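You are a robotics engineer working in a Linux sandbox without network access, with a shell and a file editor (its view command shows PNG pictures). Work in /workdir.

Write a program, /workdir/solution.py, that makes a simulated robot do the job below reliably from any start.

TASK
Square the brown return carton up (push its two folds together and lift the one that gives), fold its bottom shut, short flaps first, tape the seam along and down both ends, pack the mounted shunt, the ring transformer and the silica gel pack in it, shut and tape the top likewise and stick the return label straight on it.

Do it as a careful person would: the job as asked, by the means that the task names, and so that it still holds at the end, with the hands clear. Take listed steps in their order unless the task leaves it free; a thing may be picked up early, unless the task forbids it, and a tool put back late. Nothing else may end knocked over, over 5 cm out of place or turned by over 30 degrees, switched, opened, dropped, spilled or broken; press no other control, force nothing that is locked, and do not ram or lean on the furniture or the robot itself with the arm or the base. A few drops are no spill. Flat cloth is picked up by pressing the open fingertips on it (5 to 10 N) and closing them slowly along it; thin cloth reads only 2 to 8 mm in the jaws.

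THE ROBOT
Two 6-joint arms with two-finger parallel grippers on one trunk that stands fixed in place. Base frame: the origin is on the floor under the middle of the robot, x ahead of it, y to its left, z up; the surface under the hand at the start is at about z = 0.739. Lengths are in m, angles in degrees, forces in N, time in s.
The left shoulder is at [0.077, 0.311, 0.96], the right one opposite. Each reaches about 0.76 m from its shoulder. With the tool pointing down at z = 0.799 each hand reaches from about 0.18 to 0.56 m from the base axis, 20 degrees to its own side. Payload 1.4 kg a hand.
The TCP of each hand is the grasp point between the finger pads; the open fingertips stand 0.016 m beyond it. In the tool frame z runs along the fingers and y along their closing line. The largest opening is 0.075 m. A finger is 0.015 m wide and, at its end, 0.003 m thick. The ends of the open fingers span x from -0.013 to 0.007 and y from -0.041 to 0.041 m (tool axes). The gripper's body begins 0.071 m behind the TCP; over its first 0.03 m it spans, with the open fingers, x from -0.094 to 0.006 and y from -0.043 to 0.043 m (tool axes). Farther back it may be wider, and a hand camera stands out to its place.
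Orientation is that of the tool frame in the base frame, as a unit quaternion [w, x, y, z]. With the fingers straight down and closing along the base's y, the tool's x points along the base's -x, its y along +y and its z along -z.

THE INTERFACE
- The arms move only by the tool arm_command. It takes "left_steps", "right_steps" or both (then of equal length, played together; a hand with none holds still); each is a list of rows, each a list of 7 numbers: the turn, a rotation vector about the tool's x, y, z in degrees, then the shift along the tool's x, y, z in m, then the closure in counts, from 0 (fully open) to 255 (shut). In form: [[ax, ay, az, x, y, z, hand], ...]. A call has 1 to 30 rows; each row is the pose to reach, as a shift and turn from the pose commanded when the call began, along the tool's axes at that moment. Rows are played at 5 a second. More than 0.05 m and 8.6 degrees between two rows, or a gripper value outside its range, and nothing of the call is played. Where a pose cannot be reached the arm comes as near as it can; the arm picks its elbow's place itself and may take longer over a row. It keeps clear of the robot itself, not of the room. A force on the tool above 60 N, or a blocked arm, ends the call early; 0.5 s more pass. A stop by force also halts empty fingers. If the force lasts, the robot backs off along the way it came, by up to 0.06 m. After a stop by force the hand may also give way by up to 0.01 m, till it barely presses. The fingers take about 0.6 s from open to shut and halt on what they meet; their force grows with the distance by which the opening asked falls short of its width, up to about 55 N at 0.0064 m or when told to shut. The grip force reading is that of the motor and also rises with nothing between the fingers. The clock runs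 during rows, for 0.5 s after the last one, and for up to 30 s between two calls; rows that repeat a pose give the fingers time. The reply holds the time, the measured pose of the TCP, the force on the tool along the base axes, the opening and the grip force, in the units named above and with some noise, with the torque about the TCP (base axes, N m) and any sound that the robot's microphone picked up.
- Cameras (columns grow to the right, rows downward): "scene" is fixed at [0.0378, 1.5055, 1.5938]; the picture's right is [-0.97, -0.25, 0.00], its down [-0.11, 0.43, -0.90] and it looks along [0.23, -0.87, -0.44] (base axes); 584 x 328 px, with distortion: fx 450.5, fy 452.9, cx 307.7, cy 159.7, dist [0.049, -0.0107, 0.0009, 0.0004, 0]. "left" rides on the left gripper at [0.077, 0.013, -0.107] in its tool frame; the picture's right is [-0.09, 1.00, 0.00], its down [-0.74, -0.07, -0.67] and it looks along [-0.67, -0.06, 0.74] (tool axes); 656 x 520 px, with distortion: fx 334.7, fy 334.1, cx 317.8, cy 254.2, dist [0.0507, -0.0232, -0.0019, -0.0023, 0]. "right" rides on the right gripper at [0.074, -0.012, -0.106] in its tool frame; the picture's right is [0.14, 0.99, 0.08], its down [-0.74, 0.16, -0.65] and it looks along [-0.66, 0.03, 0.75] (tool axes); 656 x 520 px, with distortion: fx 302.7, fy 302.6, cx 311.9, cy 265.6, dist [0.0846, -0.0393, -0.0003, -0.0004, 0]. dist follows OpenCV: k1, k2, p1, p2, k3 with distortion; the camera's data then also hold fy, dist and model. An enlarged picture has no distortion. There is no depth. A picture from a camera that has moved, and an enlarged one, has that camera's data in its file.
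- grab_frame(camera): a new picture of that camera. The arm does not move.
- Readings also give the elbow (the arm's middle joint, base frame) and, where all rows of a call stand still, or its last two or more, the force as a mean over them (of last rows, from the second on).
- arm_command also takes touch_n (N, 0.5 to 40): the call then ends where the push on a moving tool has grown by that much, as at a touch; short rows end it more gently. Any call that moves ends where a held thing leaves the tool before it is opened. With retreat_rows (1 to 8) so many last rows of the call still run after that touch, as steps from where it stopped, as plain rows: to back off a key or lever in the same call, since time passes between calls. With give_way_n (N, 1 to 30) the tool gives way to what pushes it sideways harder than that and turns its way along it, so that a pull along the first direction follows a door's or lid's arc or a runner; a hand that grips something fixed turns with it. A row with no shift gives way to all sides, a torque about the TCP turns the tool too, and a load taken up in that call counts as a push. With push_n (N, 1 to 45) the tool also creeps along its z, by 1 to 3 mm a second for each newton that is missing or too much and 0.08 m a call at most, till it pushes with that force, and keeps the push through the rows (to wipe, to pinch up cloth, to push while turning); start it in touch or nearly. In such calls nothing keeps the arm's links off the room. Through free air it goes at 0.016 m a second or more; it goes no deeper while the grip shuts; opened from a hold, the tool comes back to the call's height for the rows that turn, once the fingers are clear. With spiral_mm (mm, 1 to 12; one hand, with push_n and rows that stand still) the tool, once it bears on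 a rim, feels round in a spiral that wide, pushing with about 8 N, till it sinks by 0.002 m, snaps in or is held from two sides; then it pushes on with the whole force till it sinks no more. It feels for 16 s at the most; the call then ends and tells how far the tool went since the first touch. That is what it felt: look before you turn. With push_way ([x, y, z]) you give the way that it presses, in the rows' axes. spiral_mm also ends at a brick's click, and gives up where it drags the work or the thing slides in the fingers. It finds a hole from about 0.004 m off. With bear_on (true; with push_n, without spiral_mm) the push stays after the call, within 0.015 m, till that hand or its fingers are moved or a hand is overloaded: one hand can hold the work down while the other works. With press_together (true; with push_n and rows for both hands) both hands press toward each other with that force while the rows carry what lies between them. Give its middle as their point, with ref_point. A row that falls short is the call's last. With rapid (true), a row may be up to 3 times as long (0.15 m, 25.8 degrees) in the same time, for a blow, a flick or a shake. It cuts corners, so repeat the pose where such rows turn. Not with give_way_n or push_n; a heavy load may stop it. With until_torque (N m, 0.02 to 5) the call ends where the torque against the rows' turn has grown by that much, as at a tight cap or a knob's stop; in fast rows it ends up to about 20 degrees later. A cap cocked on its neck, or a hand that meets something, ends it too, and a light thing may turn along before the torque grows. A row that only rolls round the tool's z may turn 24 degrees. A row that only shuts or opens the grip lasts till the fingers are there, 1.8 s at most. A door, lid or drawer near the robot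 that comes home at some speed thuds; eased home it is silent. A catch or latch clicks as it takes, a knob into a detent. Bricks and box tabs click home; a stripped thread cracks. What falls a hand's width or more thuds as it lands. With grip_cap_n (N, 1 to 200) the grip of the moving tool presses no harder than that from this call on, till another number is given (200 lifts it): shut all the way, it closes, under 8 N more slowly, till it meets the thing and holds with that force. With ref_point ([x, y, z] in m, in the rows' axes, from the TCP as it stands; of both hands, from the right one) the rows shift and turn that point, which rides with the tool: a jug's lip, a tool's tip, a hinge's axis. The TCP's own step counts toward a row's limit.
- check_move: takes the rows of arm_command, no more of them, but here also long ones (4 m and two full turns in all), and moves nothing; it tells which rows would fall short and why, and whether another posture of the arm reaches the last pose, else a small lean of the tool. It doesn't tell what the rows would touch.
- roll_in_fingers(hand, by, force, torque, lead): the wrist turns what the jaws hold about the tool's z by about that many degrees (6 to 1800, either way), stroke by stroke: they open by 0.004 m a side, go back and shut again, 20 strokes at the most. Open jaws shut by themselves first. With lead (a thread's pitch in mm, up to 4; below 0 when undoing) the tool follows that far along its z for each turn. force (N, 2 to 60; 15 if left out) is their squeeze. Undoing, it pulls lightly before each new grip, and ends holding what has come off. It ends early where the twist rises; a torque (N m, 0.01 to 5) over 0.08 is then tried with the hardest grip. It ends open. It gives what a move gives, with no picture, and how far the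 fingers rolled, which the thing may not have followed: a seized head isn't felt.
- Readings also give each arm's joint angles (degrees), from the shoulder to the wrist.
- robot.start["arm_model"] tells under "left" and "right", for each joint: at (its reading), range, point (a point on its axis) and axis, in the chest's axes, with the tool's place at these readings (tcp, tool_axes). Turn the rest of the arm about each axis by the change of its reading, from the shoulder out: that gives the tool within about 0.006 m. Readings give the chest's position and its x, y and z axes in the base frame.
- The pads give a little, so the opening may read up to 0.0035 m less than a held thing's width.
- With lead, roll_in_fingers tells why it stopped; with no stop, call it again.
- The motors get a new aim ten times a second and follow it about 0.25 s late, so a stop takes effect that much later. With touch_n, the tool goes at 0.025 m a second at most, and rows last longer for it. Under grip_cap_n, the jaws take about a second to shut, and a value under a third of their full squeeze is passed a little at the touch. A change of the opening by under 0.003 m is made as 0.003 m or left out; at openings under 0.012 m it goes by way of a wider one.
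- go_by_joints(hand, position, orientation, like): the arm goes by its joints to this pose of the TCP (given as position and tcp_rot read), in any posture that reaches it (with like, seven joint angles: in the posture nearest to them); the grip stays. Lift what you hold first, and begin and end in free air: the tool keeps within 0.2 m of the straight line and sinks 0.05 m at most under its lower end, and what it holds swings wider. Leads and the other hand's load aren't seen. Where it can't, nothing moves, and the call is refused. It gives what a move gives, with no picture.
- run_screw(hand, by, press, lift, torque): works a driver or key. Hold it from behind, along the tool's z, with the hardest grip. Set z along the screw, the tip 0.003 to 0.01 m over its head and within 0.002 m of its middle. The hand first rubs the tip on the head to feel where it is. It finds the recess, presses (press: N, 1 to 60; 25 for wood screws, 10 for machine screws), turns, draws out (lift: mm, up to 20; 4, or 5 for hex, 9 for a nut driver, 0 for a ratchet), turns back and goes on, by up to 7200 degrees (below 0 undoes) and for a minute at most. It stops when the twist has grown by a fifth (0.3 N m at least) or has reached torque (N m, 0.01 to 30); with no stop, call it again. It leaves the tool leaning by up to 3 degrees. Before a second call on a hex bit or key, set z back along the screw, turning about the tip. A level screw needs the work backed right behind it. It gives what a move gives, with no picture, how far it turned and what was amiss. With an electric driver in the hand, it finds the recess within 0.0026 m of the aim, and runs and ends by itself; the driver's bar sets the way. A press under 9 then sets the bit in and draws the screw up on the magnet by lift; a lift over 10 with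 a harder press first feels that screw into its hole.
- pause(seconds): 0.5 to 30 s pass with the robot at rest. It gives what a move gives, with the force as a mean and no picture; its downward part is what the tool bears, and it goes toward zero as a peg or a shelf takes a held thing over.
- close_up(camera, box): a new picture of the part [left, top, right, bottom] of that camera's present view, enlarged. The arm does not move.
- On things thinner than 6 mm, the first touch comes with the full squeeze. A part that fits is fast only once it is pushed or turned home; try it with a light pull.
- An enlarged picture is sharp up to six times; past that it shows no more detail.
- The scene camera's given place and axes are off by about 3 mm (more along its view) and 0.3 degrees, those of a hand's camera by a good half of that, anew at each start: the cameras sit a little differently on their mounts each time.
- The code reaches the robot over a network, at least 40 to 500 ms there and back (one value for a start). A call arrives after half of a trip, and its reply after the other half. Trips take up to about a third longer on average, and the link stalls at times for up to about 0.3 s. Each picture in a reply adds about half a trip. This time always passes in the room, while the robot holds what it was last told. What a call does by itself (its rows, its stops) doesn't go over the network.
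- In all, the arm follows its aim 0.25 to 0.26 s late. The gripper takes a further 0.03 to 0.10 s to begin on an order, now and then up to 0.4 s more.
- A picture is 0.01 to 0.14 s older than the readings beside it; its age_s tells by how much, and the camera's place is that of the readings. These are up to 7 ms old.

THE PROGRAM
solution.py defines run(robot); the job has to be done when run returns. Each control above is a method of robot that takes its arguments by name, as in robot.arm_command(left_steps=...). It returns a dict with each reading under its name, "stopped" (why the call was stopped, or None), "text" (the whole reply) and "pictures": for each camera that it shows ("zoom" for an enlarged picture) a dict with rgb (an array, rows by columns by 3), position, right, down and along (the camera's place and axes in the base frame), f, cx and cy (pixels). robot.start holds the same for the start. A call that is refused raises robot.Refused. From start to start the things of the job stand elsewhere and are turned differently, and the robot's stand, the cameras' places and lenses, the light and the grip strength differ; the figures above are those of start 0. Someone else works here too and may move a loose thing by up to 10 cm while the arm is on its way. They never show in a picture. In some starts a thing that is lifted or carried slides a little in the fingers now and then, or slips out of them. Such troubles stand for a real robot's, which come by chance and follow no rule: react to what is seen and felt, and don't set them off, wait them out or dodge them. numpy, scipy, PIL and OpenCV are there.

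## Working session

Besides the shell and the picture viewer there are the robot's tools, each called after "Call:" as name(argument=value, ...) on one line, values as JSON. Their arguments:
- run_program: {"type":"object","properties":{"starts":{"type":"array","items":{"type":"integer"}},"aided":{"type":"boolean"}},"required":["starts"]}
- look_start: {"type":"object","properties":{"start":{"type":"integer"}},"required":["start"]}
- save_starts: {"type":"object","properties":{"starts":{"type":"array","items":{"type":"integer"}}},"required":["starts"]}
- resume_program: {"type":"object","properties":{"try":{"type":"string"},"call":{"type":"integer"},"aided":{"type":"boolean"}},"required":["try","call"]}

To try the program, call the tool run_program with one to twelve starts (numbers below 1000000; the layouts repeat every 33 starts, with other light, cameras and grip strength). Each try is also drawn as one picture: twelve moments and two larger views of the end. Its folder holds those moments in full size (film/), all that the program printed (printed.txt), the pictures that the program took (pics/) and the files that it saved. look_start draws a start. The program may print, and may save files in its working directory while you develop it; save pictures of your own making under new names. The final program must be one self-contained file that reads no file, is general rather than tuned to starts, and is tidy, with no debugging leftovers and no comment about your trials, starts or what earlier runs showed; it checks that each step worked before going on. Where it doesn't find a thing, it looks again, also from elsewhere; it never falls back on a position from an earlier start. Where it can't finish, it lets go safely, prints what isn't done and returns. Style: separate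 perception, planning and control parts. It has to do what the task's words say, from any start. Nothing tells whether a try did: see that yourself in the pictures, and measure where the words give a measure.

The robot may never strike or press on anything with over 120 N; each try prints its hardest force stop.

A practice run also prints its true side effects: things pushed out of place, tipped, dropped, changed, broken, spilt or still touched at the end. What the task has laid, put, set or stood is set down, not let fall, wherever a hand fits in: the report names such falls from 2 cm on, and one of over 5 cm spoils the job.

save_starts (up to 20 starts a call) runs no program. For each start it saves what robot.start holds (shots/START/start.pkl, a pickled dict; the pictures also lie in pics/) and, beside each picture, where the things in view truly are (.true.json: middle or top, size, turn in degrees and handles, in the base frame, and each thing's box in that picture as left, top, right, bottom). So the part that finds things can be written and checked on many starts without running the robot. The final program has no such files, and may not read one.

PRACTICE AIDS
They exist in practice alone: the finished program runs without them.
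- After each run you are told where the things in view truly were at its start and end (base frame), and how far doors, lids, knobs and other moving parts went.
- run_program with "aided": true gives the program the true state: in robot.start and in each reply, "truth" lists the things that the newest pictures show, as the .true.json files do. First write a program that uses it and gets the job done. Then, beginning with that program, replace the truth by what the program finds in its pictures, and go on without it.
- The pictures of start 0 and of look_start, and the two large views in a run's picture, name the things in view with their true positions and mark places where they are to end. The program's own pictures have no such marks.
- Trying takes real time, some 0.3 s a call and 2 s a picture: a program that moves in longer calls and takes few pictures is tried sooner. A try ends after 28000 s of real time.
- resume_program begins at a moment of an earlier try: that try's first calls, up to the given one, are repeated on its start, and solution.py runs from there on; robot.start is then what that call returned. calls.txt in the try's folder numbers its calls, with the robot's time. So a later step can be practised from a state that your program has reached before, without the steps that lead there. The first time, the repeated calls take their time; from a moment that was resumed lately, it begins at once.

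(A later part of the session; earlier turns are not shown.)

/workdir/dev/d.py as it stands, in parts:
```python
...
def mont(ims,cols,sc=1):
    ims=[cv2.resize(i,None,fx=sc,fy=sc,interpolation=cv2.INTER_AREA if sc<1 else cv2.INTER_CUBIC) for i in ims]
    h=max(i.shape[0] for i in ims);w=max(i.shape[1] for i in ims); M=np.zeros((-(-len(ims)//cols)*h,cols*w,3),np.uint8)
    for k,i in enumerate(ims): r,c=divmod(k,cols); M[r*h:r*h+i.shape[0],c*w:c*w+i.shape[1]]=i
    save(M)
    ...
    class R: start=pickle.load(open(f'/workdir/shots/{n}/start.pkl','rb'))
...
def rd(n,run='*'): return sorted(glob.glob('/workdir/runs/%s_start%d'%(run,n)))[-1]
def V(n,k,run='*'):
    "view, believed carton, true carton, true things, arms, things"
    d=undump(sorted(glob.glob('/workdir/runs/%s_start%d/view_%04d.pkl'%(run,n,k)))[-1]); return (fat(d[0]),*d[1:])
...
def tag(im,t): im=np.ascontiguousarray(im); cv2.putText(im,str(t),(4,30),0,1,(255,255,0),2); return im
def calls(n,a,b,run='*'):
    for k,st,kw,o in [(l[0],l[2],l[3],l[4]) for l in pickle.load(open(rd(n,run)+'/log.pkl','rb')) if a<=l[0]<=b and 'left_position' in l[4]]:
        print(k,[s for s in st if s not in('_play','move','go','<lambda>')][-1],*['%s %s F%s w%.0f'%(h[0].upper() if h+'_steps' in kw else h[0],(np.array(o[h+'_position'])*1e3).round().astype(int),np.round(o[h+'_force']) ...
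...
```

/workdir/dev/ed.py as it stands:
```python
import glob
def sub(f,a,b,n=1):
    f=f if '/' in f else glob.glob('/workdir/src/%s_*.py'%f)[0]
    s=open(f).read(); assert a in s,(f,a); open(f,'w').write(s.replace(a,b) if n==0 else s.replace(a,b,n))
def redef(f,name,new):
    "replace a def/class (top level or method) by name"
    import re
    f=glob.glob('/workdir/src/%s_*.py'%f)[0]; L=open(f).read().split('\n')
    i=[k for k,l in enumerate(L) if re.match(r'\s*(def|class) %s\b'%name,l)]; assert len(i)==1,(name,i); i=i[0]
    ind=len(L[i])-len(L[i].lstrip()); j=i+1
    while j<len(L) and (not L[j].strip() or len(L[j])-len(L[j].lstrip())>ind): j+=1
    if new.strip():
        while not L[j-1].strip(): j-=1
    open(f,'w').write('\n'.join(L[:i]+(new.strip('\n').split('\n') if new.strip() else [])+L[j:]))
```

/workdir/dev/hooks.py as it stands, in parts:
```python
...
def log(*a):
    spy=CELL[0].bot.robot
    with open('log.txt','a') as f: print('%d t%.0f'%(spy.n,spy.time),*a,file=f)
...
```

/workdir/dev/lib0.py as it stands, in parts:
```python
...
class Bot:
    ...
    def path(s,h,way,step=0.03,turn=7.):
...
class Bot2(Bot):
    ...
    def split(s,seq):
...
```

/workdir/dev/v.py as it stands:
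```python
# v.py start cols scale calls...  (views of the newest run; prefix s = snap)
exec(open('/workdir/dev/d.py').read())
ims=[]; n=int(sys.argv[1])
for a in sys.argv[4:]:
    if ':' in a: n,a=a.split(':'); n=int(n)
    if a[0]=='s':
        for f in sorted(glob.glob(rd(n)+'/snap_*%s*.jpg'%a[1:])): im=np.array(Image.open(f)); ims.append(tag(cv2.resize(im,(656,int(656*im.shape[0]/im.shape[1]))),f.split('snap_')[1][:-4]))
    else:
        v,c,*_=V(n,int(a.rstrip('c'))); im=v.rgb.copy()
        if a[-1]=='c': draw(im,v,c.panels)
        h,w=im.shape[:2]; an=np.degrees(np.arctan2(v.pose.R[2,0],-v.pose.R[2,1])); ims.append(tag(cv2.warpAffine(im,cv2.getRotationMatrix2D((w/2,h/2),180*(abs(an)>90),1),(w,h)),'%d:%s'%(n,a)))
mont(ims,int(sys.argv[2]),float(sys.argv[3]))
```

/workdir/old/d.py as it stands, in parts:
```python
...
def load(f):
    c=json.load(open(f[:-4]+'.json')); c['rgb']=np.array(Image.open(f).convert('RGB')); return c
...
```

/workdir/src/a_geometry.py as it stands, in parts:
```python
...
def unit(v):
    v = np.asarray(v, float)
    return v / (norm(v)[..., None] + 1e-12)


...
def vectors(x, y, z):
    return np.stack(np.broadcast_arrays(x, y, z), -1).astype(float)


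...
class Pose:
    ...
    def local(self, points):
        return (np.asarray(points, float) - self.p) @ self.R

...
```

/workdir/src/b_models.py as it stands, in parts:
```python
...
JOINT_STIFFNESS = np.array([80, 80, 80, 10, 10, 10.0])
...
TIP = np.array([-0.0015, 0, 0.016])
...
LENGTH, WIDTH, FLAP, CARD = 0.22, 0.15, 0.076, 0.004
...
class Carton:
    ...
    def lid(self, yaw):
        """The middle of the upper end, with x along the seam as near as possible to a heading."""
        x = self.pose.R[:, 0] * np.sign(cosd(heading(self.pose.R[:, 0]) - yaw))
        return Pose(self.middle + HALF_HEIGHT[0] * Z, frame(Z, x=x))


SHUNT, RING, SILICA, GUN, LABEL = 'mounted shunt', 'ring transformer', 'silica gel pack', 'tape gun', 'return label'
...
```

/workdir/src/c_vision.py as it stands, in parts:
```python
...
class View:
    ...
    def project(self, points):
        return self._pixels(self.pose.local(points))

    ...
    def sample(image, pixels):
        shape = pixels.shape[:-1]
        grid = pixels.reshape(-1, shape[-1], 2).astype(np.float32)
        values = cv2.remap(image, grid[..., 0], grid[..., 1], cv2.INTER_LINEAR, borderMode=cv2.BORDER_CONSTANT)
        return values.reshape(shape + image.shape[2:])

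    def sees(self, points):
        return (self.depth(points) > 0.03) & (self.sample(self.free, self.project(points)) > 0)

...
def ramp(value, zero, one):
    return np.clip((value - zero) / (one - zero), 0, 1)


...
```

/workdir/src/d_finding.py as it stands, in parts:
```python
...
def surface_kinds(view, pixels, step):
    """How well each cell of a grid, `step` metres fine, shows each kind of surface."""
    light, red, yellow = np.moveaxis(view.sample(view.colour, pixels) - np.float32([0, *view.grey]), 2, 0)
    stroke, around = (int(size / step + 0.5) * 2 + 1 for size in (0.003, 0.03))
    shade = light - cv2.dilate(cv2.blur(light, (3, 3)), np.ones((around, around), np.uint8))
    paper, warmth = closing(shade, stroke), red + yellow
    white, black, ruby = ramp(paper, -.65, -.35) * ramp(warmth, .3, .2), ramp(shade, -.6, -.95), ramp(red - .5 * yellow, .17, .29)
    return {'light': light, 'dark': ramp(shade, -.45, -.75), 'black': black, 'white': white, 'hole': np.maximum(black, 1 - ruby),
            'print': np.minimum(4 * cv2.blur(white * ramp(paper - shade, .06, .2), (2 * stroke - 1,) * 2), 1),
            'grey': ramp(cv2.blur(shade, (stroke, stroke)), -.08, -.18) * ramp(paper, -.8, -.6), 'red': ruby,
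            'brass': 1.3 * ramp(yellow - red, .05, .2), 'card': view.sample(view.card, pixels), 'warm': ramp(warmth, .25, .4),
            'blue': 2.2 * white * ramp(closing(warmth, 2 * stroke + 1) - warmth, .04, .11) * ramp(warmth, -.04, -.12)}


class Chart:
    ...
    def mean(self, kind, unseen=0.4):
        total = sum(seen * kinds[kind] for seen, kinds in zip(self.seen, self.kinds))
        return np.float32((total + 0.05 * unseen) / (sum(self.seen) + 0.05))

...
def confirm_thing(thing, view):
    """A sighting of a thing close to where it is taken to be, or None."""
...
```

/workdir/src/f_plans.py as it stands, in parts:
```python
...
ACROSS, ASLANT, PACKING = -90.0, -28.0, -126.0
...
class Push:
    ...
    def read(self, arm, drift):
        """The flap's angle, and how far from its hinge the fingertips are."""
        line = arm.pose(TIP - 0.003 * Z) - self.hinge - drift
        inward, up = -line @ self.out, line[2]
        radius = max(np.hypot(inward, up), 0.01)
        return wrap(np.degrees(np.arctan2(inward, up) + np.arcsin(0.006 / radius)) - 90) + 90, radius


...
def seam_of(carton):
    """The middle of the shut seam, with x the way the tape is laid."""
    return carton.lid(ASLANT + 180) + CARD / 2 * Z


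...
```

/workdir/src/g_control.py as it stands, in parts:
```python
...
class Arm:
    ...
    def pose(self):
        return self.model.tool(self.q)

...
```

View /workdir/dev/m.png

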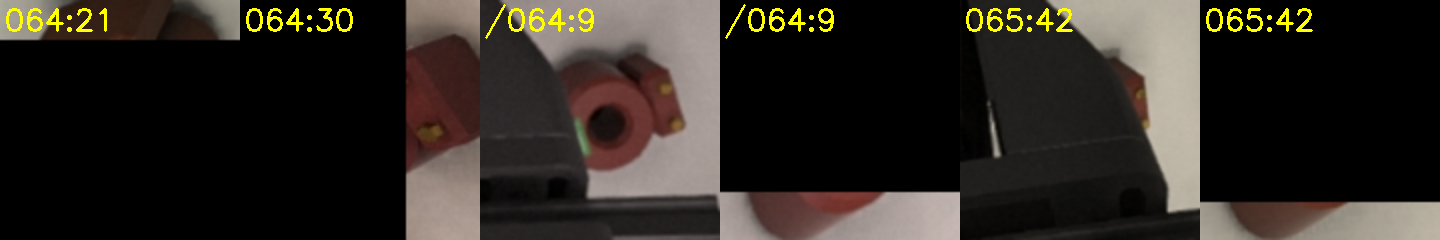

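```bash
cd /workdir; python3 - <<'E'
exec(open('dev/ed.py').read())
sub('d','ramp(red - .5 * yellow, .17, .29)','ramp(red - .8 * yellow, .08, .2)')
E
for n in 38 44; do awk '/===== 12/,/===== 13/' runs/067_start$n/log.txt | grep -v "FIT" | cut -c1-130; ls runs/067_start$n | grep -E "view_" | tail -28 | tr '\n' ' '; done
```

```text
1082 t2373 ===== 12 stick the label on
1084 t2376 FIND return label [1084] [ 0.624 -0.459] -84 m 0.90 v 1.00 s 1.00 ERR [-1. -9.] 0.3
1089 t2388 SNAP labs [ 0.493 -0.044  0.798] yaw 150 up 1 op 88 fl [90 90 90 90 90 90 90 90]
1096 t2397 SNAP labs [ 0.493 -0.044  0.798] yaw 150 up 1 op 88 fl [90 90 90 90 90 90 90 90]
1102 t2414 SNAP labs [ 0.493 -0.044  0.798] yaw 150 up 1 op 88 fl [90 90 90 90 90 90 90 90]
1106 t2423 SNAP labs [ 0.493 -0.044  0.798] yaw 150 up 1 op 88 fl [90 90 90 90 90 90 90 90]
1109 t2426 SNAP labs [ 0.493 -0.044  0.798] yaw 150 up 1 op 88 fl [90 90 90 90 90 90 90 90]
1113 t2434 CARTON [ 0.493 -0.045  0.804] yaw 149 up 1 op 87 fl [87 90 85 85 89 86 86 91]
1113 t2434 >press_label
1113 t2434 PLAN press the label on [ 15. 121.  inf] ['right']
1129 t2478 CARTON [ 0.491 -0.047  0.804] yaw 149 up 1 op 88 fl [87 90 85 85 89 86 89 91]
1130 t2480 ===== 13 put the tape gun back
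view_0995.pkl view_0997.pkl view_1003.pkl view_1010.pkl view_1012.pkl view_1017.pkl view_1022.pkl view_1025.pkl view_1030.pkl view_1066.pkl view_1077.pkl view_1079.pkl view_1081.pkl view_1084.pkl view_1088.pkl view_1095.pkl view_1101.pkl view_1105.pkl view_1108.pkl view_1111.pkl view_1113.pkl view_1117.pkl view_1127.pkl view_1129.pkl view_1137.pkl view_1139.pkl view_1142.pkl view_1149.pkl 907 t1967 ===== 12 stick the label on
909 t1970 FIND return label [909] [ 0.419 -0.418] -124 m 0.88 v 1.00 s 1.00 ERR [-3. -3.] -0.3
915 t1984 SNAP labs [ 0.459 -0.038  0.794] yaw 149 up 1 op 89 fl [90 90 90 90 90 90 90 90]
921 t1992 SNAP labs [ 0.459 -0.038  0.794] yaw 149 up 1 op 89 fl [90 90 90 90 90 90 90 90]
927 t2006 SNAP labs [ 0.459 -0.038  0.794] yaw 149 up 1 op 89 fl [90 90 90 90 90 90 90 90]
931 t2017 SNAP labs [ 0.455 -0.037  0.794] yaw 148 up 1 op 89 fl [90 90 90 90 90 90 90 90]
934 t2020 SNAP labs [ 0.455 -0.037  0.794] yaw 148 up 1 op 89 fl [90 90 90 90 90 90 90 90]
938 t2028 CARTON [ 0.455 -0.039  0.8  ] yaw 147 up 1 op 88 fl [87 89 85 87 88 86 87 90]
938 t2028 >press_label
938 t2028 PLAN press the label on [ 22. 113.  inf] ['right']
953 t2065 CARTON [ 0.455 -0.039  0.8  ] yaw 148 up 1 op 88 fl [87 89 85 87 89 85 87 90]
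954 t2067 ===== 13 put the tape gun back
view_0815.pkl view_0817.pkl view_0823.pkl view_0835.pkl view_0837.pkl view_0841.pkl view_0845.pkl view_0848.pkl view_0855.pkl view_0891.pkl view_0902.pkl view_0904.pkl view_0906.pkl view_0909.pkl view_0914.pkl view_0920.pkl view_0926.pkl view_0930.pkl view_0933.pkl view_0936.pkl view_0938.pkl view_0941.pkl view_0951.pkl view_0953.pkl view_0960.pkl view_0962.pkl view_0965.pkl view_0969.pkl 
```

```bash
cd /workdir; python3 dev/v.py 38 4 0.55 1084 1088 s1089 1095 44:909 914 s0915 920 926 s0927 933 951; python3 -c "
exec(open('dev/d.py').read())
calls(38,1085,1100)
for n,k in ((38,1088),(44,914)):
  v,c,tc,tt,arms,things=V(n,k); L=things[LABEL].pose; P=arms['right'][0]; print(L.local(P.p),L.R.T@P.R, tt[LABEL] and tt[LABEL].p-L.p)
"
```

```text
1085 grip l [ 416  124 1037] F[-3  1 -2] w0 R [ 579 -450  982] F[ 6 -4  1] w30 
1086 follow l [ 416  124 1037] F[-4  2 -3] w0 R [ 550 -433  860] F[ 5 -1 -2] w30 
1087 stick_label l [ 416  124 1037] F[-3  2 -2] w0 R [ 580 -454  853] F[-7  3  6] w30 
1090 settle l [ 416  124 1037] F[-3  1 -2] w0 R [ 581 -455  853] F[-5  1  4] w30 
1091 settle l [ 416  124 1037] F[-4  2 -2] w0 R [ 581 -455  853] F[-3  1  4] w30 
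1092 settle l [ 416  124 1037] F[-4  1 -2] w0 R [ 581 -455  852] F[-4  2  4] w30 
1093 grip l [ 416  124 1037] F[-4  1 -2] w0 R [ 577 -456  844] F[-3  1  1] w0 
1094 stick_label l [ 416  124 1037] F[-4  1 -2] w0 R [ 574 -454  939] F[ 1 -1 -4] w0 
1097 follow L [ 266  366 1044] F[2 0 2] w0 r [ 574 -454  939] F[-1  1 -3] w0 
1098 follow l [ 266  366 1044] F[3 0 2] w0 R [469 -78 987] F[-6  0 -1] w0 
1099 settle l [ 266  366 1044] F[4 0 2] w0 R [469 -78 985] F[-3 -1  0] w0 
1100 stick_label l [ 266  366 1044] F[3 0 3] w0 R [ 512 -106  884] F[-8 -1  0] w0 
[-0.014 -0.048  0.029] [[-0.765 -0.011  0.644]
 [ 0.499  0.622  0.604]
 [-0.407  0.783 -0.47 ]] [0.001 0.009 0.001]
[ 0.002 -0.054  0.023] [[ 0.985  0.003 -0.173]
 [ 0.113 -0.769  0.629]
 [-0.131 -0.639 -0.758]] [0.003 0.003 0.001]
```

View /workdir/dev/m.png

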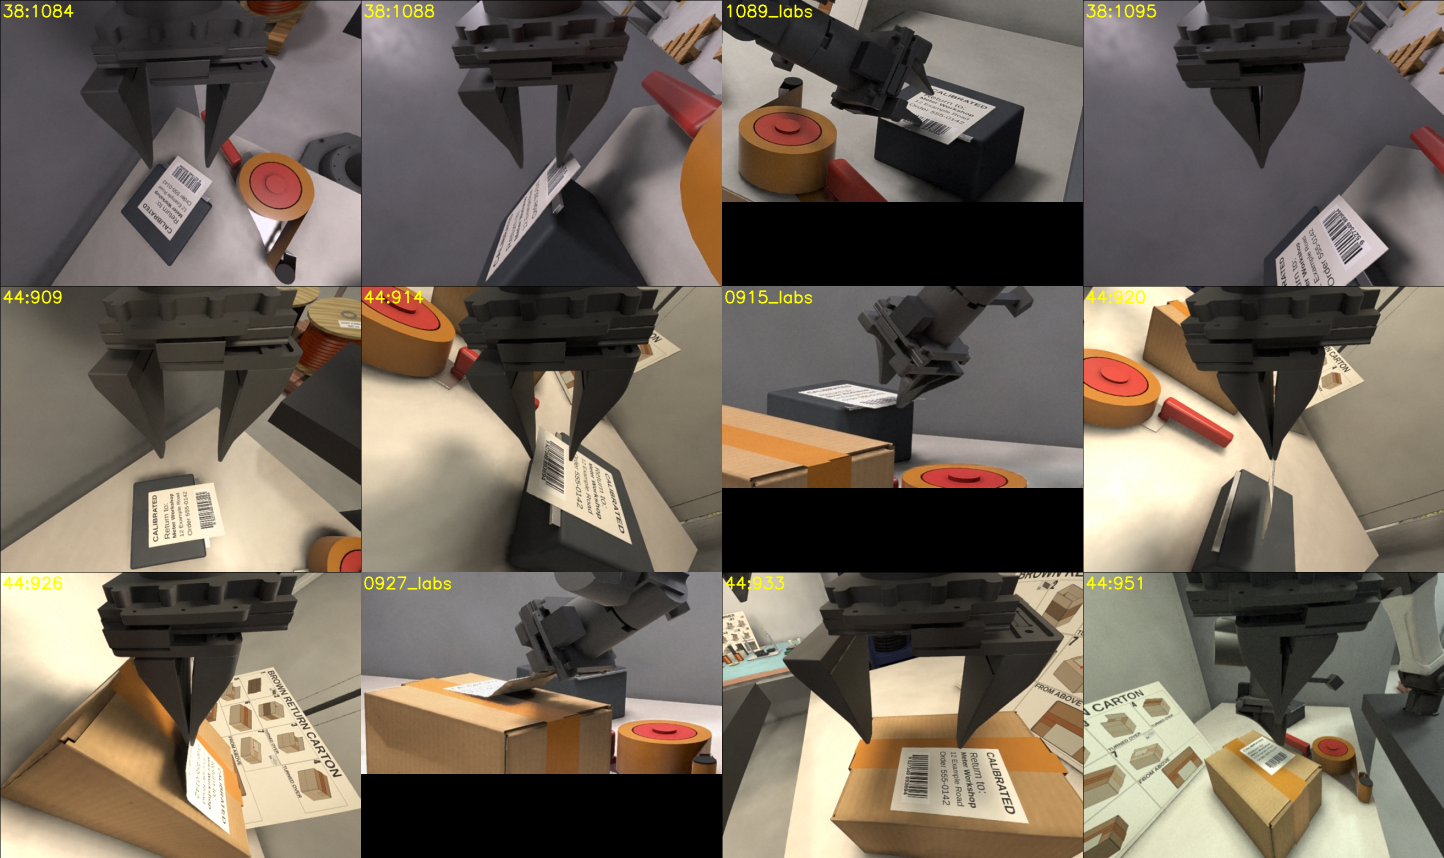

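```bash
cd /workdir; python3 - <<'E'
exec(open('dev/d.py').read())
ims=[]
for n,k in ((38,1088),(44,914),(35,0),(42,0)):
  if not k: k=int(sorted(glob.glob(rd(n)+'/snap_*labs.jpg'))[0].split('snap_')[1][:4])-1
  v,c,tc,tt,arms,things=V(n,k); L=things[LABEL].pose; P=arms['right'][0]; im=v.rgb.copy()
  im=cv2.resize(im,None,fx=2,fy=2,interpolation=cv2.INTER_CUBIC)
  p=(2*v.project(L(np.array([[-.038,-.057,0],[.038,-.057,0],[.038,.057,0],[-.038,.057,0]])))).astype(int); cv2.polylines(im,[p],True,(0,255,0))
  for s in(-1,1): cv2.circle(im,tuple(map(int,2*v.project(P(TIP+s*.015*Y)))),3,(255,0,0),-1)
  ims.append(im[440:920,400:940]); print(n,k,L.local(P.p),(L.R.T@P.R)[:,2],[L.local(P(TIP+s*.015*Y)) for s in(-1,1)])
  s=confirm_thing(things[LABEL],v); print(s and (L.local(s.pose.p),s.match,s.visible))
im=np.array(Image.open(glob.glob(rd(38)+'/snap_1089*')[0])); print(im.shape); h,w=im.shape[:2]; ims.append(cv2.resize(im[int(.3*h):int(.9*h),int(.4*w):int(.85*w)],(540,480)))
mont(ims,3,.9)
E
```

```text
38 1088 [-0.014 -0.048  0.029] [ 0.644  0.604 -0.47 ] [array([-0.002, -0.048,  0.01 ]), array([-0.003, -0.03 ,  0.034])]
None
44 914 [ 0.002 -0.054  0.023] [-0.173  0.629 -0.758] [array([-0.002, -0.032,  0.02 ]), array([-0.002, -0.055,  0.001])]
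(array([-0.003,  0.001,  0.   ]), np.float64(0.8085900655432967), np.float64(0.8847187797188919))
35 1021 [ 0.007 -0.059  0.007] [-0.171  0.971 -0.169] [array([ 0.002, -0.041,  0.019]), array([ 0.002, -0.046, -0.011])]
None
42 901 [ 0.003 -0.056  0.011] [-0.173  0.926 -0.335] [array([-0.002, -0.037,  0.02 ]), array([-0.002, -0.047, -0.008])]
None
(327, 584, 3)
```

View /workdir/dev/m.png

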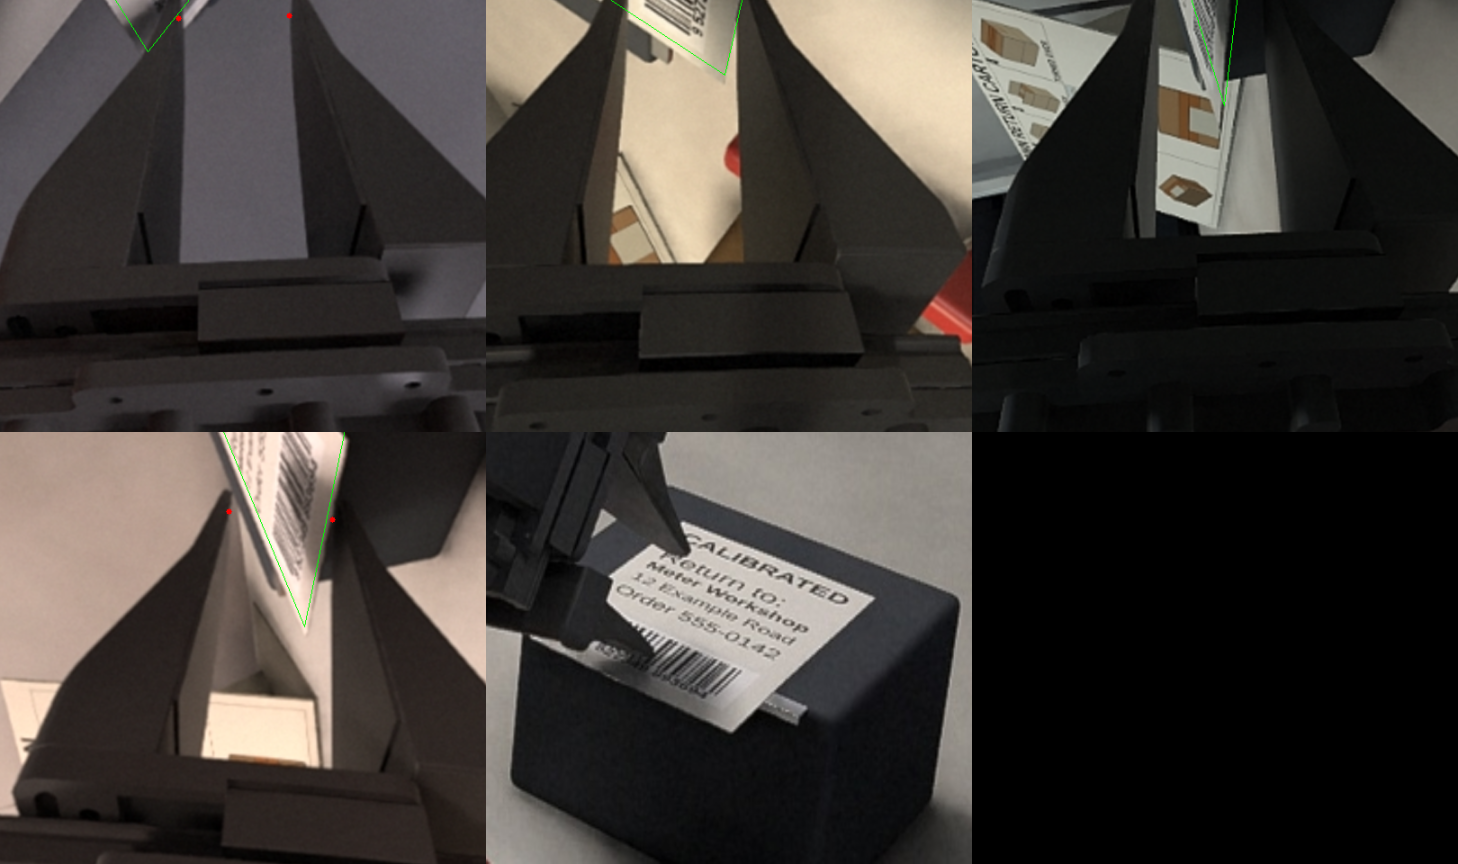

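```bash
cd /workdir; for n in 35 37 38 42 44 57; do echo $n; grep -B3 TAPED runs/067_start$n/log.txt | grep -E "TAPED|CARTON" | awk '{if($3=="TAPED") printf " %s:%s", $1, substr($4,1,4); else printf "\n%s", $0}'; echo; done; sed -n '/^def taped_share/,$p' src/d_*.py
```

```text
35

516 t1081 CARTON [ 0.462 -0.047  0.872] yaw -31 up 0 op 89 fl [89 90 85 87  0  0  0  0] 518:1.0 518:0.0 518:1.0
591 t1237 CARTON [ 0.463 -0.048  0.872] yaw -31 up 0 op 88 fl [87 90 85 87  0  0  0  0] 593:1.0 593:None 593:0.75
937 t1980 CARTON [ 0.455 -0.061  0.805] yaw 148 up 1 op 89 fl [87 90 85 87 87 85 87 90] 939:1.0 939:0.16 939:0.0
1011 t2133 CARTON [ 0.454 -0.062  0.805] yaw 148 up 1 op 88 fl [87 90 85 87 91 85 85 90] 1013:1.0 1013:1.0 1013:None
37

568 t1142 CARTON [ 0.457 -0.044  0.876] yaw -28 up 0 op 88 fl [86 88 85 86  0  0  0  0] 570:1.0 570:None 570:1.0
38

496 t1046 CARTON [ 0.498 -0.031  0.872] yaw -30 up 0 op 88 fl [87 90 85 85  0  0  0  0] 498:1.0 498:None 498:None
1079 t2368 CARTON [ 0.49  -0.046  0.804] yaw 149 up 1 op 87 fl [87 90 85 85 90 86 87 91] 1081:1.0 1081:None 1081:1.0
42

468 t1112 CARTON [ 0.46  -0.05   0.875] yaw -29 up 0 op 88 fl [86 89 84 87  0  0  0  0] 470:1.0 470:None 470:1.0
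891 t2105 CARTON [ 0.464 -0.043  0.809] yaw 150 up 1 op 88 fl [86 89 84 87 89 85 85 90] 893:1.0 893:1.0 893:1.0
44

551 t1190 CARTON [ 0.463 -0.051  0.868] yaw -29 up 0 op 88 fl [87 89 85 87  0  0  0  0] 553:1.0 553:None 553:1.0
904 t1961 CARTON [ 0.46 -0.04  0.8 ] yaw 149 up 1 op 88 fl [87 89 85 87 89 86 85 90] 906:1.0 906:1.0 906:1.0
57

513 t1064 CARTON [ 0.462 -0.046  0.871] yaw -29 up 0 op 88 fl [89 89 89 83  0  0  0  0] 515:0.91 515:None 515:0.0
589 t1212 CARTON [ 0.463 -0.045  0.871] yaw -29 up 0 op 89 fl [87 90 84 85  0  0  0  0] 591:1.0 591:None 591:0.33
664 t1364 CARTON [ 0.462 -0.048  0.871] yaw -29 up 0 op 88 fl [83 90 82 86  0  0  0  0] 666:1.0 666:None 666:None
def taped_share(views, carton, points):
    """The share of these points on the carton that show tape, or None if too few of them are in view."""
    taped, seen = np.zeros(len(points), bool), np.zeros(len(points), bool)
    for view in views:
        length, _, _, face = carton.panels.cast(view.pose.p, points - view.pose.p)
        clear = view.sees(points) & (length > 0.97) & ((face * unit(view.pose.p - points)).sum(1) > 0.3)
        hue = view.sample(view.colour, view.project(points))[:, 1:] - view.grey
        taped, seen = taped | clear & (hue.sum(1) > 1.3 * view.tint.sum()), seen | clear
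    return taped.sum() / seen.sum() if seen.mean() > 0.6 else None
```

```bash
cd /workdir; cat > dev/ttape.py <<'E'
exec(open('/workdir/dev/d.py').read())
rows=[]
for a in sys.argv[1:]:
    n,k=map(int,a.split(':')); ims=[]
    c=V(n,k)[1]; S=seam_of(c); ks=[j for j in range(k-6,k+1) if os.path.exists(rd(n)+'/view_%04d.pkl'%j)]
    best=np.zeros((90,230,3),np.uint8); q=np.zeros((90,230))
    u,y=np.meshgrid(np.linspace(-.23,.23,230),np.linspace(.09,-.09,90)); E=LENGTH/2+CARD
    P=S(vectors(np.clip(u,-E,E),y,-np.maximum(abs(u)-E,0)))
    for j in ks:
        v=V(n,j)[0]; N=np.where((abs(u)>E)[...,None],np.sign(u)[...,None]*S.R[:,0],Z); w=(N*unit(v.pose.p-P)).sum(2)*v.sees(P)
        im=v.sample(v.rgb,v.project(P)); m=w>q; best[m]=im[m]; q=np.maximum(q,w)
    rows.append(tag(cv2.resize(best,None,fx=2,fy=2),a))
mont(rows,3)
E
python3 dev/ttape.py 35:518 35:593 35:939 35:1013 37:570 38:498 38:1081 42:470 42:893 44:553 44:906 57:515 57:591 57:666
```

```text
(no output)
```

View /workdir/dev/m.png

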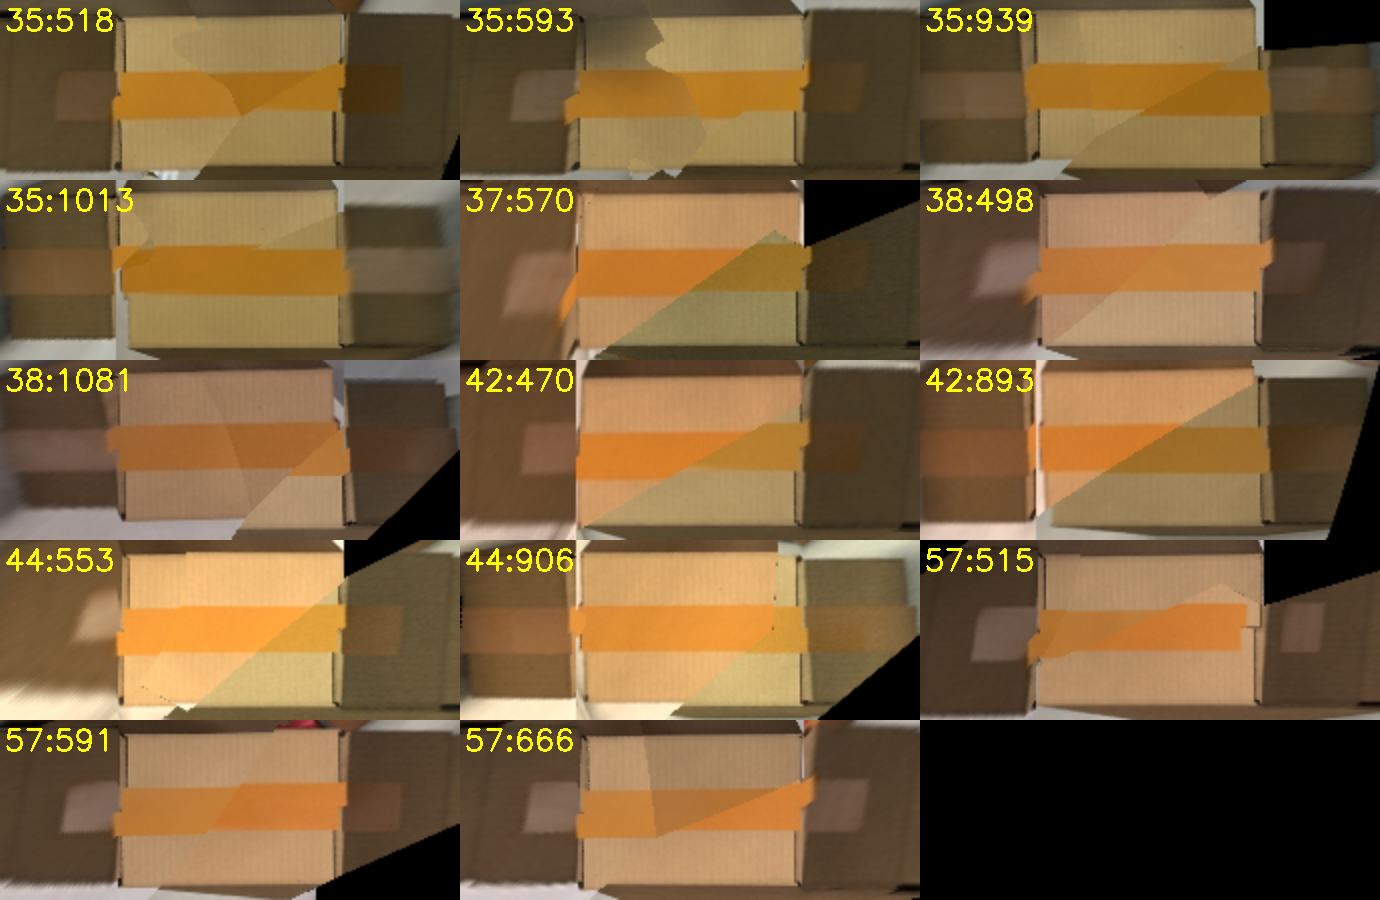

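```bash
cd /workdir; grep " roll" runs/067_start57/log.txt | head -44 | cut -c1-100 | sed -n '9,22p;31,42p'; python3 - <<'E'
exec(open('dev/d.py').read())
L=pickle.load(open(rd(57)+'/log.pkl','rb'))
print([(l[0],[s for s in l[2] if s in('up_the_wall','along_the_seam','down_the_wall','cut','steady')],re.findall('rip|snap',str(l[4].get('heard')))) for l in L if 470<l[0]<505])
for a in '35:518 35:939 35:1013 37:570 38:498 38:1081 42:470 42:893 44:553 44:906 57:515 57:591'.split():
    n,k=map(int,a.split(':')); c=V(n,k)[1]; S=seam_of(c)
    for j in [j for j in range(k-6,k+1) if os.path.exists(rd(n)+'/view_%04d.pkl'%j)]:
        v=V(n,j)[0]; al=np.linspace(-1,1,12)
        for name,pts,N in (('top',vectors(.1*al,0,0),Z),('near',vectors(-.114,0,.012*al-.024),-X),('far',vectors(.114,0,.012*al-.024),X),('near0',vectors(-.114,0,.012*al-.084),-X),('far0',vectors(.114,0,.012*al-.084),X)):
            if name[-1]=='0' and c.upper_end: continue
            P=S(pts[:,None]+np.outer([-.05,-.04,-.01,.01,.04,.05],Y)); w=(unit(v.pose.p-P)@(S.R@N)).mean()
            if w>.2 and v.sees(P).mean()>.9 and name!='top':
                h=v.sample(v.colour,v.project(P)); d=h[:,2:4].mean(1)-h[:,[0,1,4,5]].mean(1); print(a,j,name,'%.2f'%w,d.mean(0).round(2),(d@[1,1,0]).min().round(2),(d@[1,1,0]).max().round(2))
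E
```

```text
470 t974  roll (-0.1, 0.011, 0) [-93.   2.  26.] [ 0.  -0.8 -7.3]
471 t978  roll (-0.04, 0.011, 0) [-40.  -0.  25.] [ 0.7 -0.  -7.2]
479 t997  roll (0.06, 0.011, 20) [66. -2. 22.] [-0.8 -0.1 -9.1]
481 t1000  roll (0.098, 0.011, 20) [95.  1. 23.] [ 0.5  1.1 -6.8]
488 t1012  roll (0.098, 0.012, 20) [ 94. -12.  25.] [-0.5 -0.6 -2.9]
489 t1017  roll (0.11, 0.022, 48) [114.  -1.  23.] [-1.3 -1.4 -0.7]
490 t1019  roll (0.136, 0.018, 48) [138.  -0.  19.] [-0.3 -0.9 -0.8]
491 t1021  roll (0.132, -0.016, 48) [134.  -2. -15.] [-0.5 -0.5 -0.7]
492 t1022  roll (0.125, -0.016, 48) [130.  -2. -13.] [-7.1 -2.8 -2.1]
494 t1026  roll (0.125, -0.057, 48) [130.  -2. -54.] [-6.7  1.2 -0.4]
496 t1028  roll (0.125, -0.057, 41) [129.  -2. -52.] [-8.6 -3.6 -3.6]
497 t1029  roll (0.125, -0.057, 36) [138.  -6. -53.] [-1.9 -1.2 -1.9]
498 t1032  roll (0.15, -0.05, 40) [153.   6. -57.] [-0.1 -0.4  1.1]
539 t1111  roll (-0.133, -0.057, 0) [-131.    0.  -60.] [-0.1 -0.   0.3]
549 t1129  roll (-0.04, 0.011, 0) [-51.  -2.  13.] [ 0.6  0.5 -5.5]
555 t1146  roll (0.06, 0.011, 20) [57.  1. 12.] [ 0.1 -0.2 -6.4]
557 t1149  roll (0.098, 0.011, 20) [98. -2. 12.] [ 0.2 -0.5 -6.4]
564 t1161  roll (0.098, 0.012, 20) [97. -4. 14.] [ 0.6  1.3 -0. ]
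565 t1166  roll (0.11, 0.022, 48) [113.  -1.  24.] [-3.1 -3.7 -3.1]
566 t1168  roll (0.136, 0.018, 48) [137.  -2.  21.] [ 0.8  0.6 -0.1]
568 t1171  roll (0.132, -0.016, 48) [132.   0. -17.] [-0.   0.3  0.2]
569 t1172  roll (0.125, -0.016, 48) [123.   3. -15.] [-5.7 -0.9 -1.7]
570 t1175  roll (0.125, -0.057, 48) [123.   0. -53.] [-6.2 -1.5 -1.5]
572 t1177  roll (0.125, -0.057, 41) [122.  -0. -53.] [-8.  -3.2 -3.7]
573 t1179  roll (0.125, -0.057, 36) [129.  -2. -57.] [-1.1 -0.9 -1.2]
574 t1181  roll (0.15, -0.05, 40) [151.   4. -57.] [-0.2  0.1  0.4]
[(471, ['up_the_wall'], ['rip', 'rip']), (472, [], []), (473, [], []), (474, [], []), (475, [], []), (476, ['along_the_seam'], ['rip', 'rip', 'rip', 'rip', 'rip']), (477, ['along_the_seam'], ['rip']), (478, ['along_the_seam'], []), (479, ['along_the_seam'], []), (480, ['along_the_seam'], ['rip']), (481, ['along_the_seam'], []), (482, ['steady'], []), (483, ['steady'], []), (484, ['steady'], []), (485, ['steady'], []), (486, ['steady'], []), (487, ['steady'], []), (488, ['down_the_wall'], []), (489, ['down_the_wall'], []), (490, ['down_the_wall'], []), (491, ['down_the_wall'], []), (492, ['down_the_wall'], ['snap', 'rip']), (493, ['down_the_wall'], ['rip']), (494, ['down_the_wall'], []), (495, [], []), (496, ['cut'], ['snap']), (497, ['cut'], []), (498, ['cut'], []), (499, [], []), (500, [], []), (501, [], []), (502, [], []), (503, [], []), (504, [], [])]
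35:518 514 far 0.53 [-0.    0.17  0.56] 0.16 0.19
35:518 514 far0 0.47 [-0.01 -0.    0.01] -0.03 -0.0
35:518 518 near 0.37 [ 0.15  0.05 -0.06] 0.2 0.21
35:518 518 near0 0.32 [ 0.01  0.   -0.  ] 0.0 0.02
35:939 939 near 0.31 [ 0.23  0.06 -0.05] 0.19 0.34
35:1013 1013 near 0.41 [0.14 0.1  0.03] 0.22 0.29
37:570 566 far0 0.38 [0.01 0.   0.01] -0.01 0.02
38:498 494 far 0.24 [ 0.2   0.05 -0.04] 0.22 0.32
38:498 494 far0 0.21 [-0.01  0.   -0.  ] -0.02 0.02
38:1081 1077 far 0.46 [0.04 0.15 0.12] 0.16 0.21
38:1081 1081 near 0.23 [ 0.34 -0.01 -0.1 ] 0.31 0.34
42:470 466 far 0.37 [0.03 0.13 0.18] 0.16 0.17
42:470 466 far0 0.32 [-0.01 -0.01 -0.  ] -0.03 0.01
42:470 470 near 0.26 [ 0.25  0.01 -0.13] 0.25 0.27
42:470 470 near0 0.23 [0.01 0.   0.  ] -0.0 0.02
42:893 889 far 0.40 [0.02 0.12 0.22] 0.12 0.17
42:893 893 near 0.48 [0.09 0.1  0.03] 0.09 0.23
44:553 549 far 0.44 [0.08 0.12 0.12] 0.18 0.22
44:553 549 far0 0.39 [-0.01  0.    0.01] -0.02 -0.0
44:906 902 far 0.42 [0.09 0.13 0.22] 0.19 0.23
44:906 906 near 0.39 [0.16 0.08 0.  ] 0.23 0.27
57:515 511 far0 0.31 [0.5  0.03 0.04] -0.01 1.15
57:515 515 near 0.21 [ 0.4  -0.04 -0.16] 0.34 0.37
57:591 587 far 0.43 [0.25 0.09 0.01] 0.2 1.4
```

```bash
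cd /workdir; cat dev/lg.py | head -30; python3 dev/lg.py 35:9:30 38:9:40 42:9:30 44:9:30 | cut -c1-230; python3 - <<'E'
exec(open('dev/d.py').read())
print(JOINT_STIFFNESS)
for n in (35,38,42,44):
    k=[int(l.split()[1]) for l in open(rd(n)+'/ckpts.txt') if l.split()[0]=='10'][0]
    print(n,V(n,k-1)[2].flaps)
    k=[int(l.split()[1]) for l in open(rd(n)+'/ckpts.txt') if l.split()[0]=='3'][0]
    print(n,V(n,k-1)[2].flaps)
E
grep -h INSIDE runs/067_start*/log.txt -H | cut -d_ -f2 | sed 's/\/log.txt//; s/ t.*//' | tr '\n' ' '
```

```text
# lg.py start step [maxlines]: condensed log of one step
import sys,glob,re
def show(n,k,mx=40):
    L=open(sorted(glob.glob('/workdir/runs/*_start%s'%n))[-1]+'/log.txt').read().split('\n'); on=False; out=[]
    for l in L:
        if '=====' in l: on=int(l.split()[3])==k; continue
        if not on or not l: continue
        w=l.split(None,2); t=re.sub(r'\s+',' ',w[2]).replace('[ ','[')
        if t.startswith('push'):
            m=re.match(r'push (\w)\w+ (\S+) r (\S+) F (\S+) \[(\S+) (\S+)',t); s='%s/r%s/F%.0f/d%d,%d'%(m[2],m[3],float(m[4]),float(m[5]),float(m[6]))
            if ' push' in out[-1]: out[-1]+=' '+s
            else: out.append(w[0]+' push'+m[1]+' '+s)
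        elif t.startswith('FIT') and not ('-f' in sys.argv): pass
        elif t.startswith(('SNAP','>bend')) and not ('-s' in sys.argv): pass
        else: out.append(w[0]+' '+t[:130])
    print('--',n,k); print('\n'.join(out[:mx]))
for a in sys.argv[1:]:
    if a[0]!='-': p=a.split(':'); show(p[0],*map(int,p[1:]))
-- 35 9
738 PLAN turn the carton [26. 125. 42.] ['right']
738 >carry_by_flap right
745 GRIP right 0.0026
754 CARTON [0.43 -0.007 0.805] yaw 86 up 1 op 87 fl [87 90 85 87 0 0 0 0]
754 PAIR plan_short_flap [28. 66. 10.] [44. 151. 14.] gap 31
759 GRIP right 0.0026
763 pushl 18/r67/F4/d0,1 38/r66/F5/d0,1 57/r66/F4/d0,1 73/r65/F4/d0,0 90/r63/F4/d1,-1 107/r63/F4/d1,0 130/r59/F4/d1,-2 151/r57/F3/d2,-3
779 CARTON [0.431 -0.005 0.805] yaw 86 up 1 op 88 fl [87 90 85 87 0 84 0 0]
779 PAIR plan_short_flap [17. 149. 40.] [22. 67. 16.] gap 36
784 GRIP left 0.0026
788 pushr 19/r60/F4/d0,-1 39/r63/F4/d0,-1 58/r63/F4/d0,-1 79/r63/F4/d0,0 93/r63/F3/d0,0 110/r60/F4/d0,1 131/r58/F4/d1,2 146/r59/F3/d1,2
804 CARTON [0.431 -0.004 0.805] yaw 86 up 1 op 87 fl [87 90 85 87 0 85 0 93]
-- 38 9
751 PLAN turn the carton [24. 126. 42.] ['right']
751 >carry_by_flap right
757 GRIP right 0.0026
766 CARTON [0.463 -0.008 0.804] yaw 87 up 1 op 87 fl [87 90 85 85 0 0 0 0]
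766 PAIR plan_short_flap [29. 66. 10.] [47. 153. 14.] gap 32
771 GRIP right 0.0026
776 pushl 20/r67/F4/d0,1 42/r65/F4/d0,1 59/r65/F4/d0,1 78/r64/F4/d0,0 95/r63/F4/d0,0 112/r61/F4/d1,-1 133/r59/F3/d1,-2 148/r60/F3/d1,-2
792 CARTON [0.463 -0.011 0.804] yaw 87 up 1 op 88 fl [87 90 85 85 0 87 0 0]
792 PAIR plan_short_flap [15. 136. 40.] [22. 66. 16.] gap 31
797 GRIP left 0.0027
801 pushr 20/r63/F4/d-2,-2 41/r65/F4/d-2,-2 58/r65/F4/d-1,-1 78/r66/F4/d-1,-1 93/r63/F3/d0,0 110/r60/F4/d0,0 126/r61/F4/d1,1 127/r71/F4/d1,1 128/r69/F6/d1,2 129/r67/F8/d1,2 130/r64/F10/d2,3 132/r60/F12/d2,3 133/r58/F14/d2,3 135/r5
824 CARTON [0.465 -0.008 0.804] yaw 86 up 1 op 87 fl [87 90 85 85 0 85 0 78]
-- 42 9
696 PLAN turn the carton [24. 126. 42.] ['right']
696 >carry_by_flap right
702 GRIP right 0.0025
711 CARTON [0.442 -0.003 0.809] yaw 88 up 1 op 88 fl [86 89 84 87 0 0 0 0]
711 PAIR plan_short_flap [28. 68. 10.] [43. 145. 14.] gap 32
716 GRIP right 0.0028
720 pushl 20/r65/F4/d-1,2 42/r65/F4/d-1,2 62/r65/F4/d-1,1 78/r65/F3/d0,1 97/r63/F3/d0,0 115/r62/F3/d0,-1 135/r59/F3/d1,-2 146/r61/F3/d1,-2
736 CARTON [0.442 -0. 0.809] yaw 88 up 1 op 88 fl [86 89 84 87 0 85 0 0]
736 PAIR plan_short_flap [34. 149. 43.] [21. 68. 16.] gap 30
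741 GRIP left 0.0025
745 pushr 21/r60/F4/d-1,-2 43/r63/F4/d-1,-2 60/r63/F4/d-1,-2 78/r64/F4/d-1,-1 96/r63/F3/d0,0 112/r61/F3/d0,0 127/r60/F4/d0,0 144/r59/F4/d0,1
761 CARTON [0.444 -0.002 0.809] yaw 88 up 1 op 88 fl [86 89 84 87 0 85 0 85]
-- 44 9
707 PLAN turn the carton [25. 127. 42.] ['right']
707 >carry_by_flap right
713 GRIP right 0.0025
722 CARTON [0.432 -0.001 0.8 ] yaw 88 up 1 op 88 fl [87 89 85 87 0 0 0 0]
722 PAIR plan_short_flap [27. 66. 10.] [43. 121. 14.] gap 32
727 GRIP right 0.0025
732 pushl 18/r64/F4/d0,2 39/r64/F5/d0,2 60/r64/F4/d0,1 79/r62/F4/d0,1 96/r62/F3/d0,0 114/r59/F3/d1,0 135/r60/F3/d1,-1 146/r60/F3/d1,-1
748 CARTON [0.435 -0.001 0.8 ] yaw 88 up 1 op 89 fl [87 89 85 87 0 83 0 0]
748 PAIR plan_short_flap [16. 136. 39.] [15. 66. 19.] gap 34
753 GRIP left 0.0025
757 pushr 18/r60/F4/d-1,0 38/r65/F5/d-1,-1 56/r61/F4/d0,0 75/r61/F4/d0,0 93/r60/F4/d1,1 110/r57/F4/d1,1 129/r56/F4/d1,2 148/r63/F3/d1,1
773 CARTON [0.437 -0. 0.8 ] yaw 88 up 1 op 88 fl [87 89 85 87 0 85 0 88]
[80. 80. 80. 10. 10. 10.]
35 [90.  89.7 90.  89.7 -1.2 83.2 -1.1 92.1]
35 [-1.2 84.7 -1.3 94.2  0.7  0.   1.4 -0.5]
38 [90.  89.7 90.  89.7 -1.2 83.9 -1.4 76.9]
38 [-1.2 85.2  0.4 99.   1.6 -1.   0.8 -0.2]
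42 [90.  89.7 90.  89.7 -1.1 83.7 -0.5 84.5]
42 [-1.2 85.4  0.5 88.3  1.8 -0.7  1.  -0.3]
44 [90.  89.7 90.  89.7 -1.1 83.2 -1.3 87.3]
44 [-1.  85.8 -0.9 94.6  0.8 -0.   0.2  0. ]
start35:687 start35:708 start35:733 start37:644 start37:669 start37:721 start37:737 start38:570 start38:592 start42:545 start42:567 start42:674 start42:691 start44:647 start44:670 start44:702 start57:745 start57:767 start57:792 
```

```bash
cd /workdir; python3 dev/lg.py 35:3 38:3 42:3 44:3 35:10 42:10 44:10 | grep -E "^--|push" | sed 's/\/d[-0-9]*,[-0-9]*//g' | cut -c1-200; python3 - <<'E'
exec(open('dev/d.py').read())
ims=[]
for n,k in ((35,687),(35,708),(35,733),(37,737),(38,592),(42,691),(44,702),(57,792)):
    v,c,*_=V(n,k); F=c.lid(ACROSS)-.085*Z; x,y=np.meshgrid(np.linspace(-.16,.16,320),np.linspace(.11,-.11,220))
    ims.append(tag(v.sample(v.rgb,v.project(F(vectors(x,y,0)))),'%d:%d'%(n,k))); print(F.local(v.pose.p))
mont(ims,4)
E
```

```text
-- 35 3
405 pushl 14/r61/F5 31/r58/F6 47/r58/F6 62/r56/F6 82/r53/F6 86/r48/F6
427 pushr 16/r58/F5 30/r55/F6 48/r54/F6 67/r51/F6 80/r48/F6 90/r47/F6
-- 38 3
347 pushl 4/r44/F5 8/r41/F8 10/r34/F9 12/r35/F11 16/r34/F13 20/r26/F15 24/r23/F16
370 pushl 9/r56/F5 16/r56/F7 33/r54/F8 65/r69/F8 88/r63/F6
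391 pushr 11/r54/F5 22/r51/F6 39/r52/F7 57/r49/F7 71/r46/F7 86/r43/F8
-- 42 3
345 pushl 8/r54/F5 15/r52/F7 27/r51/F8 50/r52/F9 76/r47/F8 87/r43/F7
367 pushr 13/r54/F5 31/r51/F6 47/r49/F6 65/r46/F6 86/r43/F6 86/r43/F6
-- 44 3
431 pushl 14/r59/F5 30/r59/F6 48/r58/F6 60/r57/F6 79/r55/F7 87/r50/F6
453 pushr 12/r54/F5 16/r46/F6 22/r42/F8 41/r45/F10 61/r42/F9 86/r38/F9 89/r36/F8
-- 35 10
832 pushl 8/r59/F5 17/r58/F7 31/r52/F8 36/r46/F8 50/r47/F10 80/r48/F10 96/r45/F9
855 pushr 18/r57/F5 30/r45/F6 46/r42/F6 67/r43/F6 86/r41/F6
-- 42 10
788 pushl 11/r59/F5 17/r56/F6 22/r56/F8 41/r56/F10 72/r57/F9 94/r54/F7
810 pushr 15/r54/F5 35/r54/F6 54/r53/F6 72/r52/F5 88/r51/F5
-- 44 10
801 pushl 10/r55/F5 17/r50/F7 22/r43/F8 25/r43/F10 48/r43/F11 76/r43/F10 96/r40/F9
824 pushr 19/r56/F5 37/r56/F6 54/r56/F5 69/r56/F5 82/r55/F6 91/r53/F6
[ 0.016 -0.064  0.349]
[ 0.075 -0.062  0.346]
[-0.07  -0.022  0.34 ]
[ 0.022 -0.017  0.319]
[-0.049 -0.051  0.35 ]
[-0.045 -0.069  0.346]
[ 0.008 -0.037  0.352]
[-0.012 -0.036  0.384]
```

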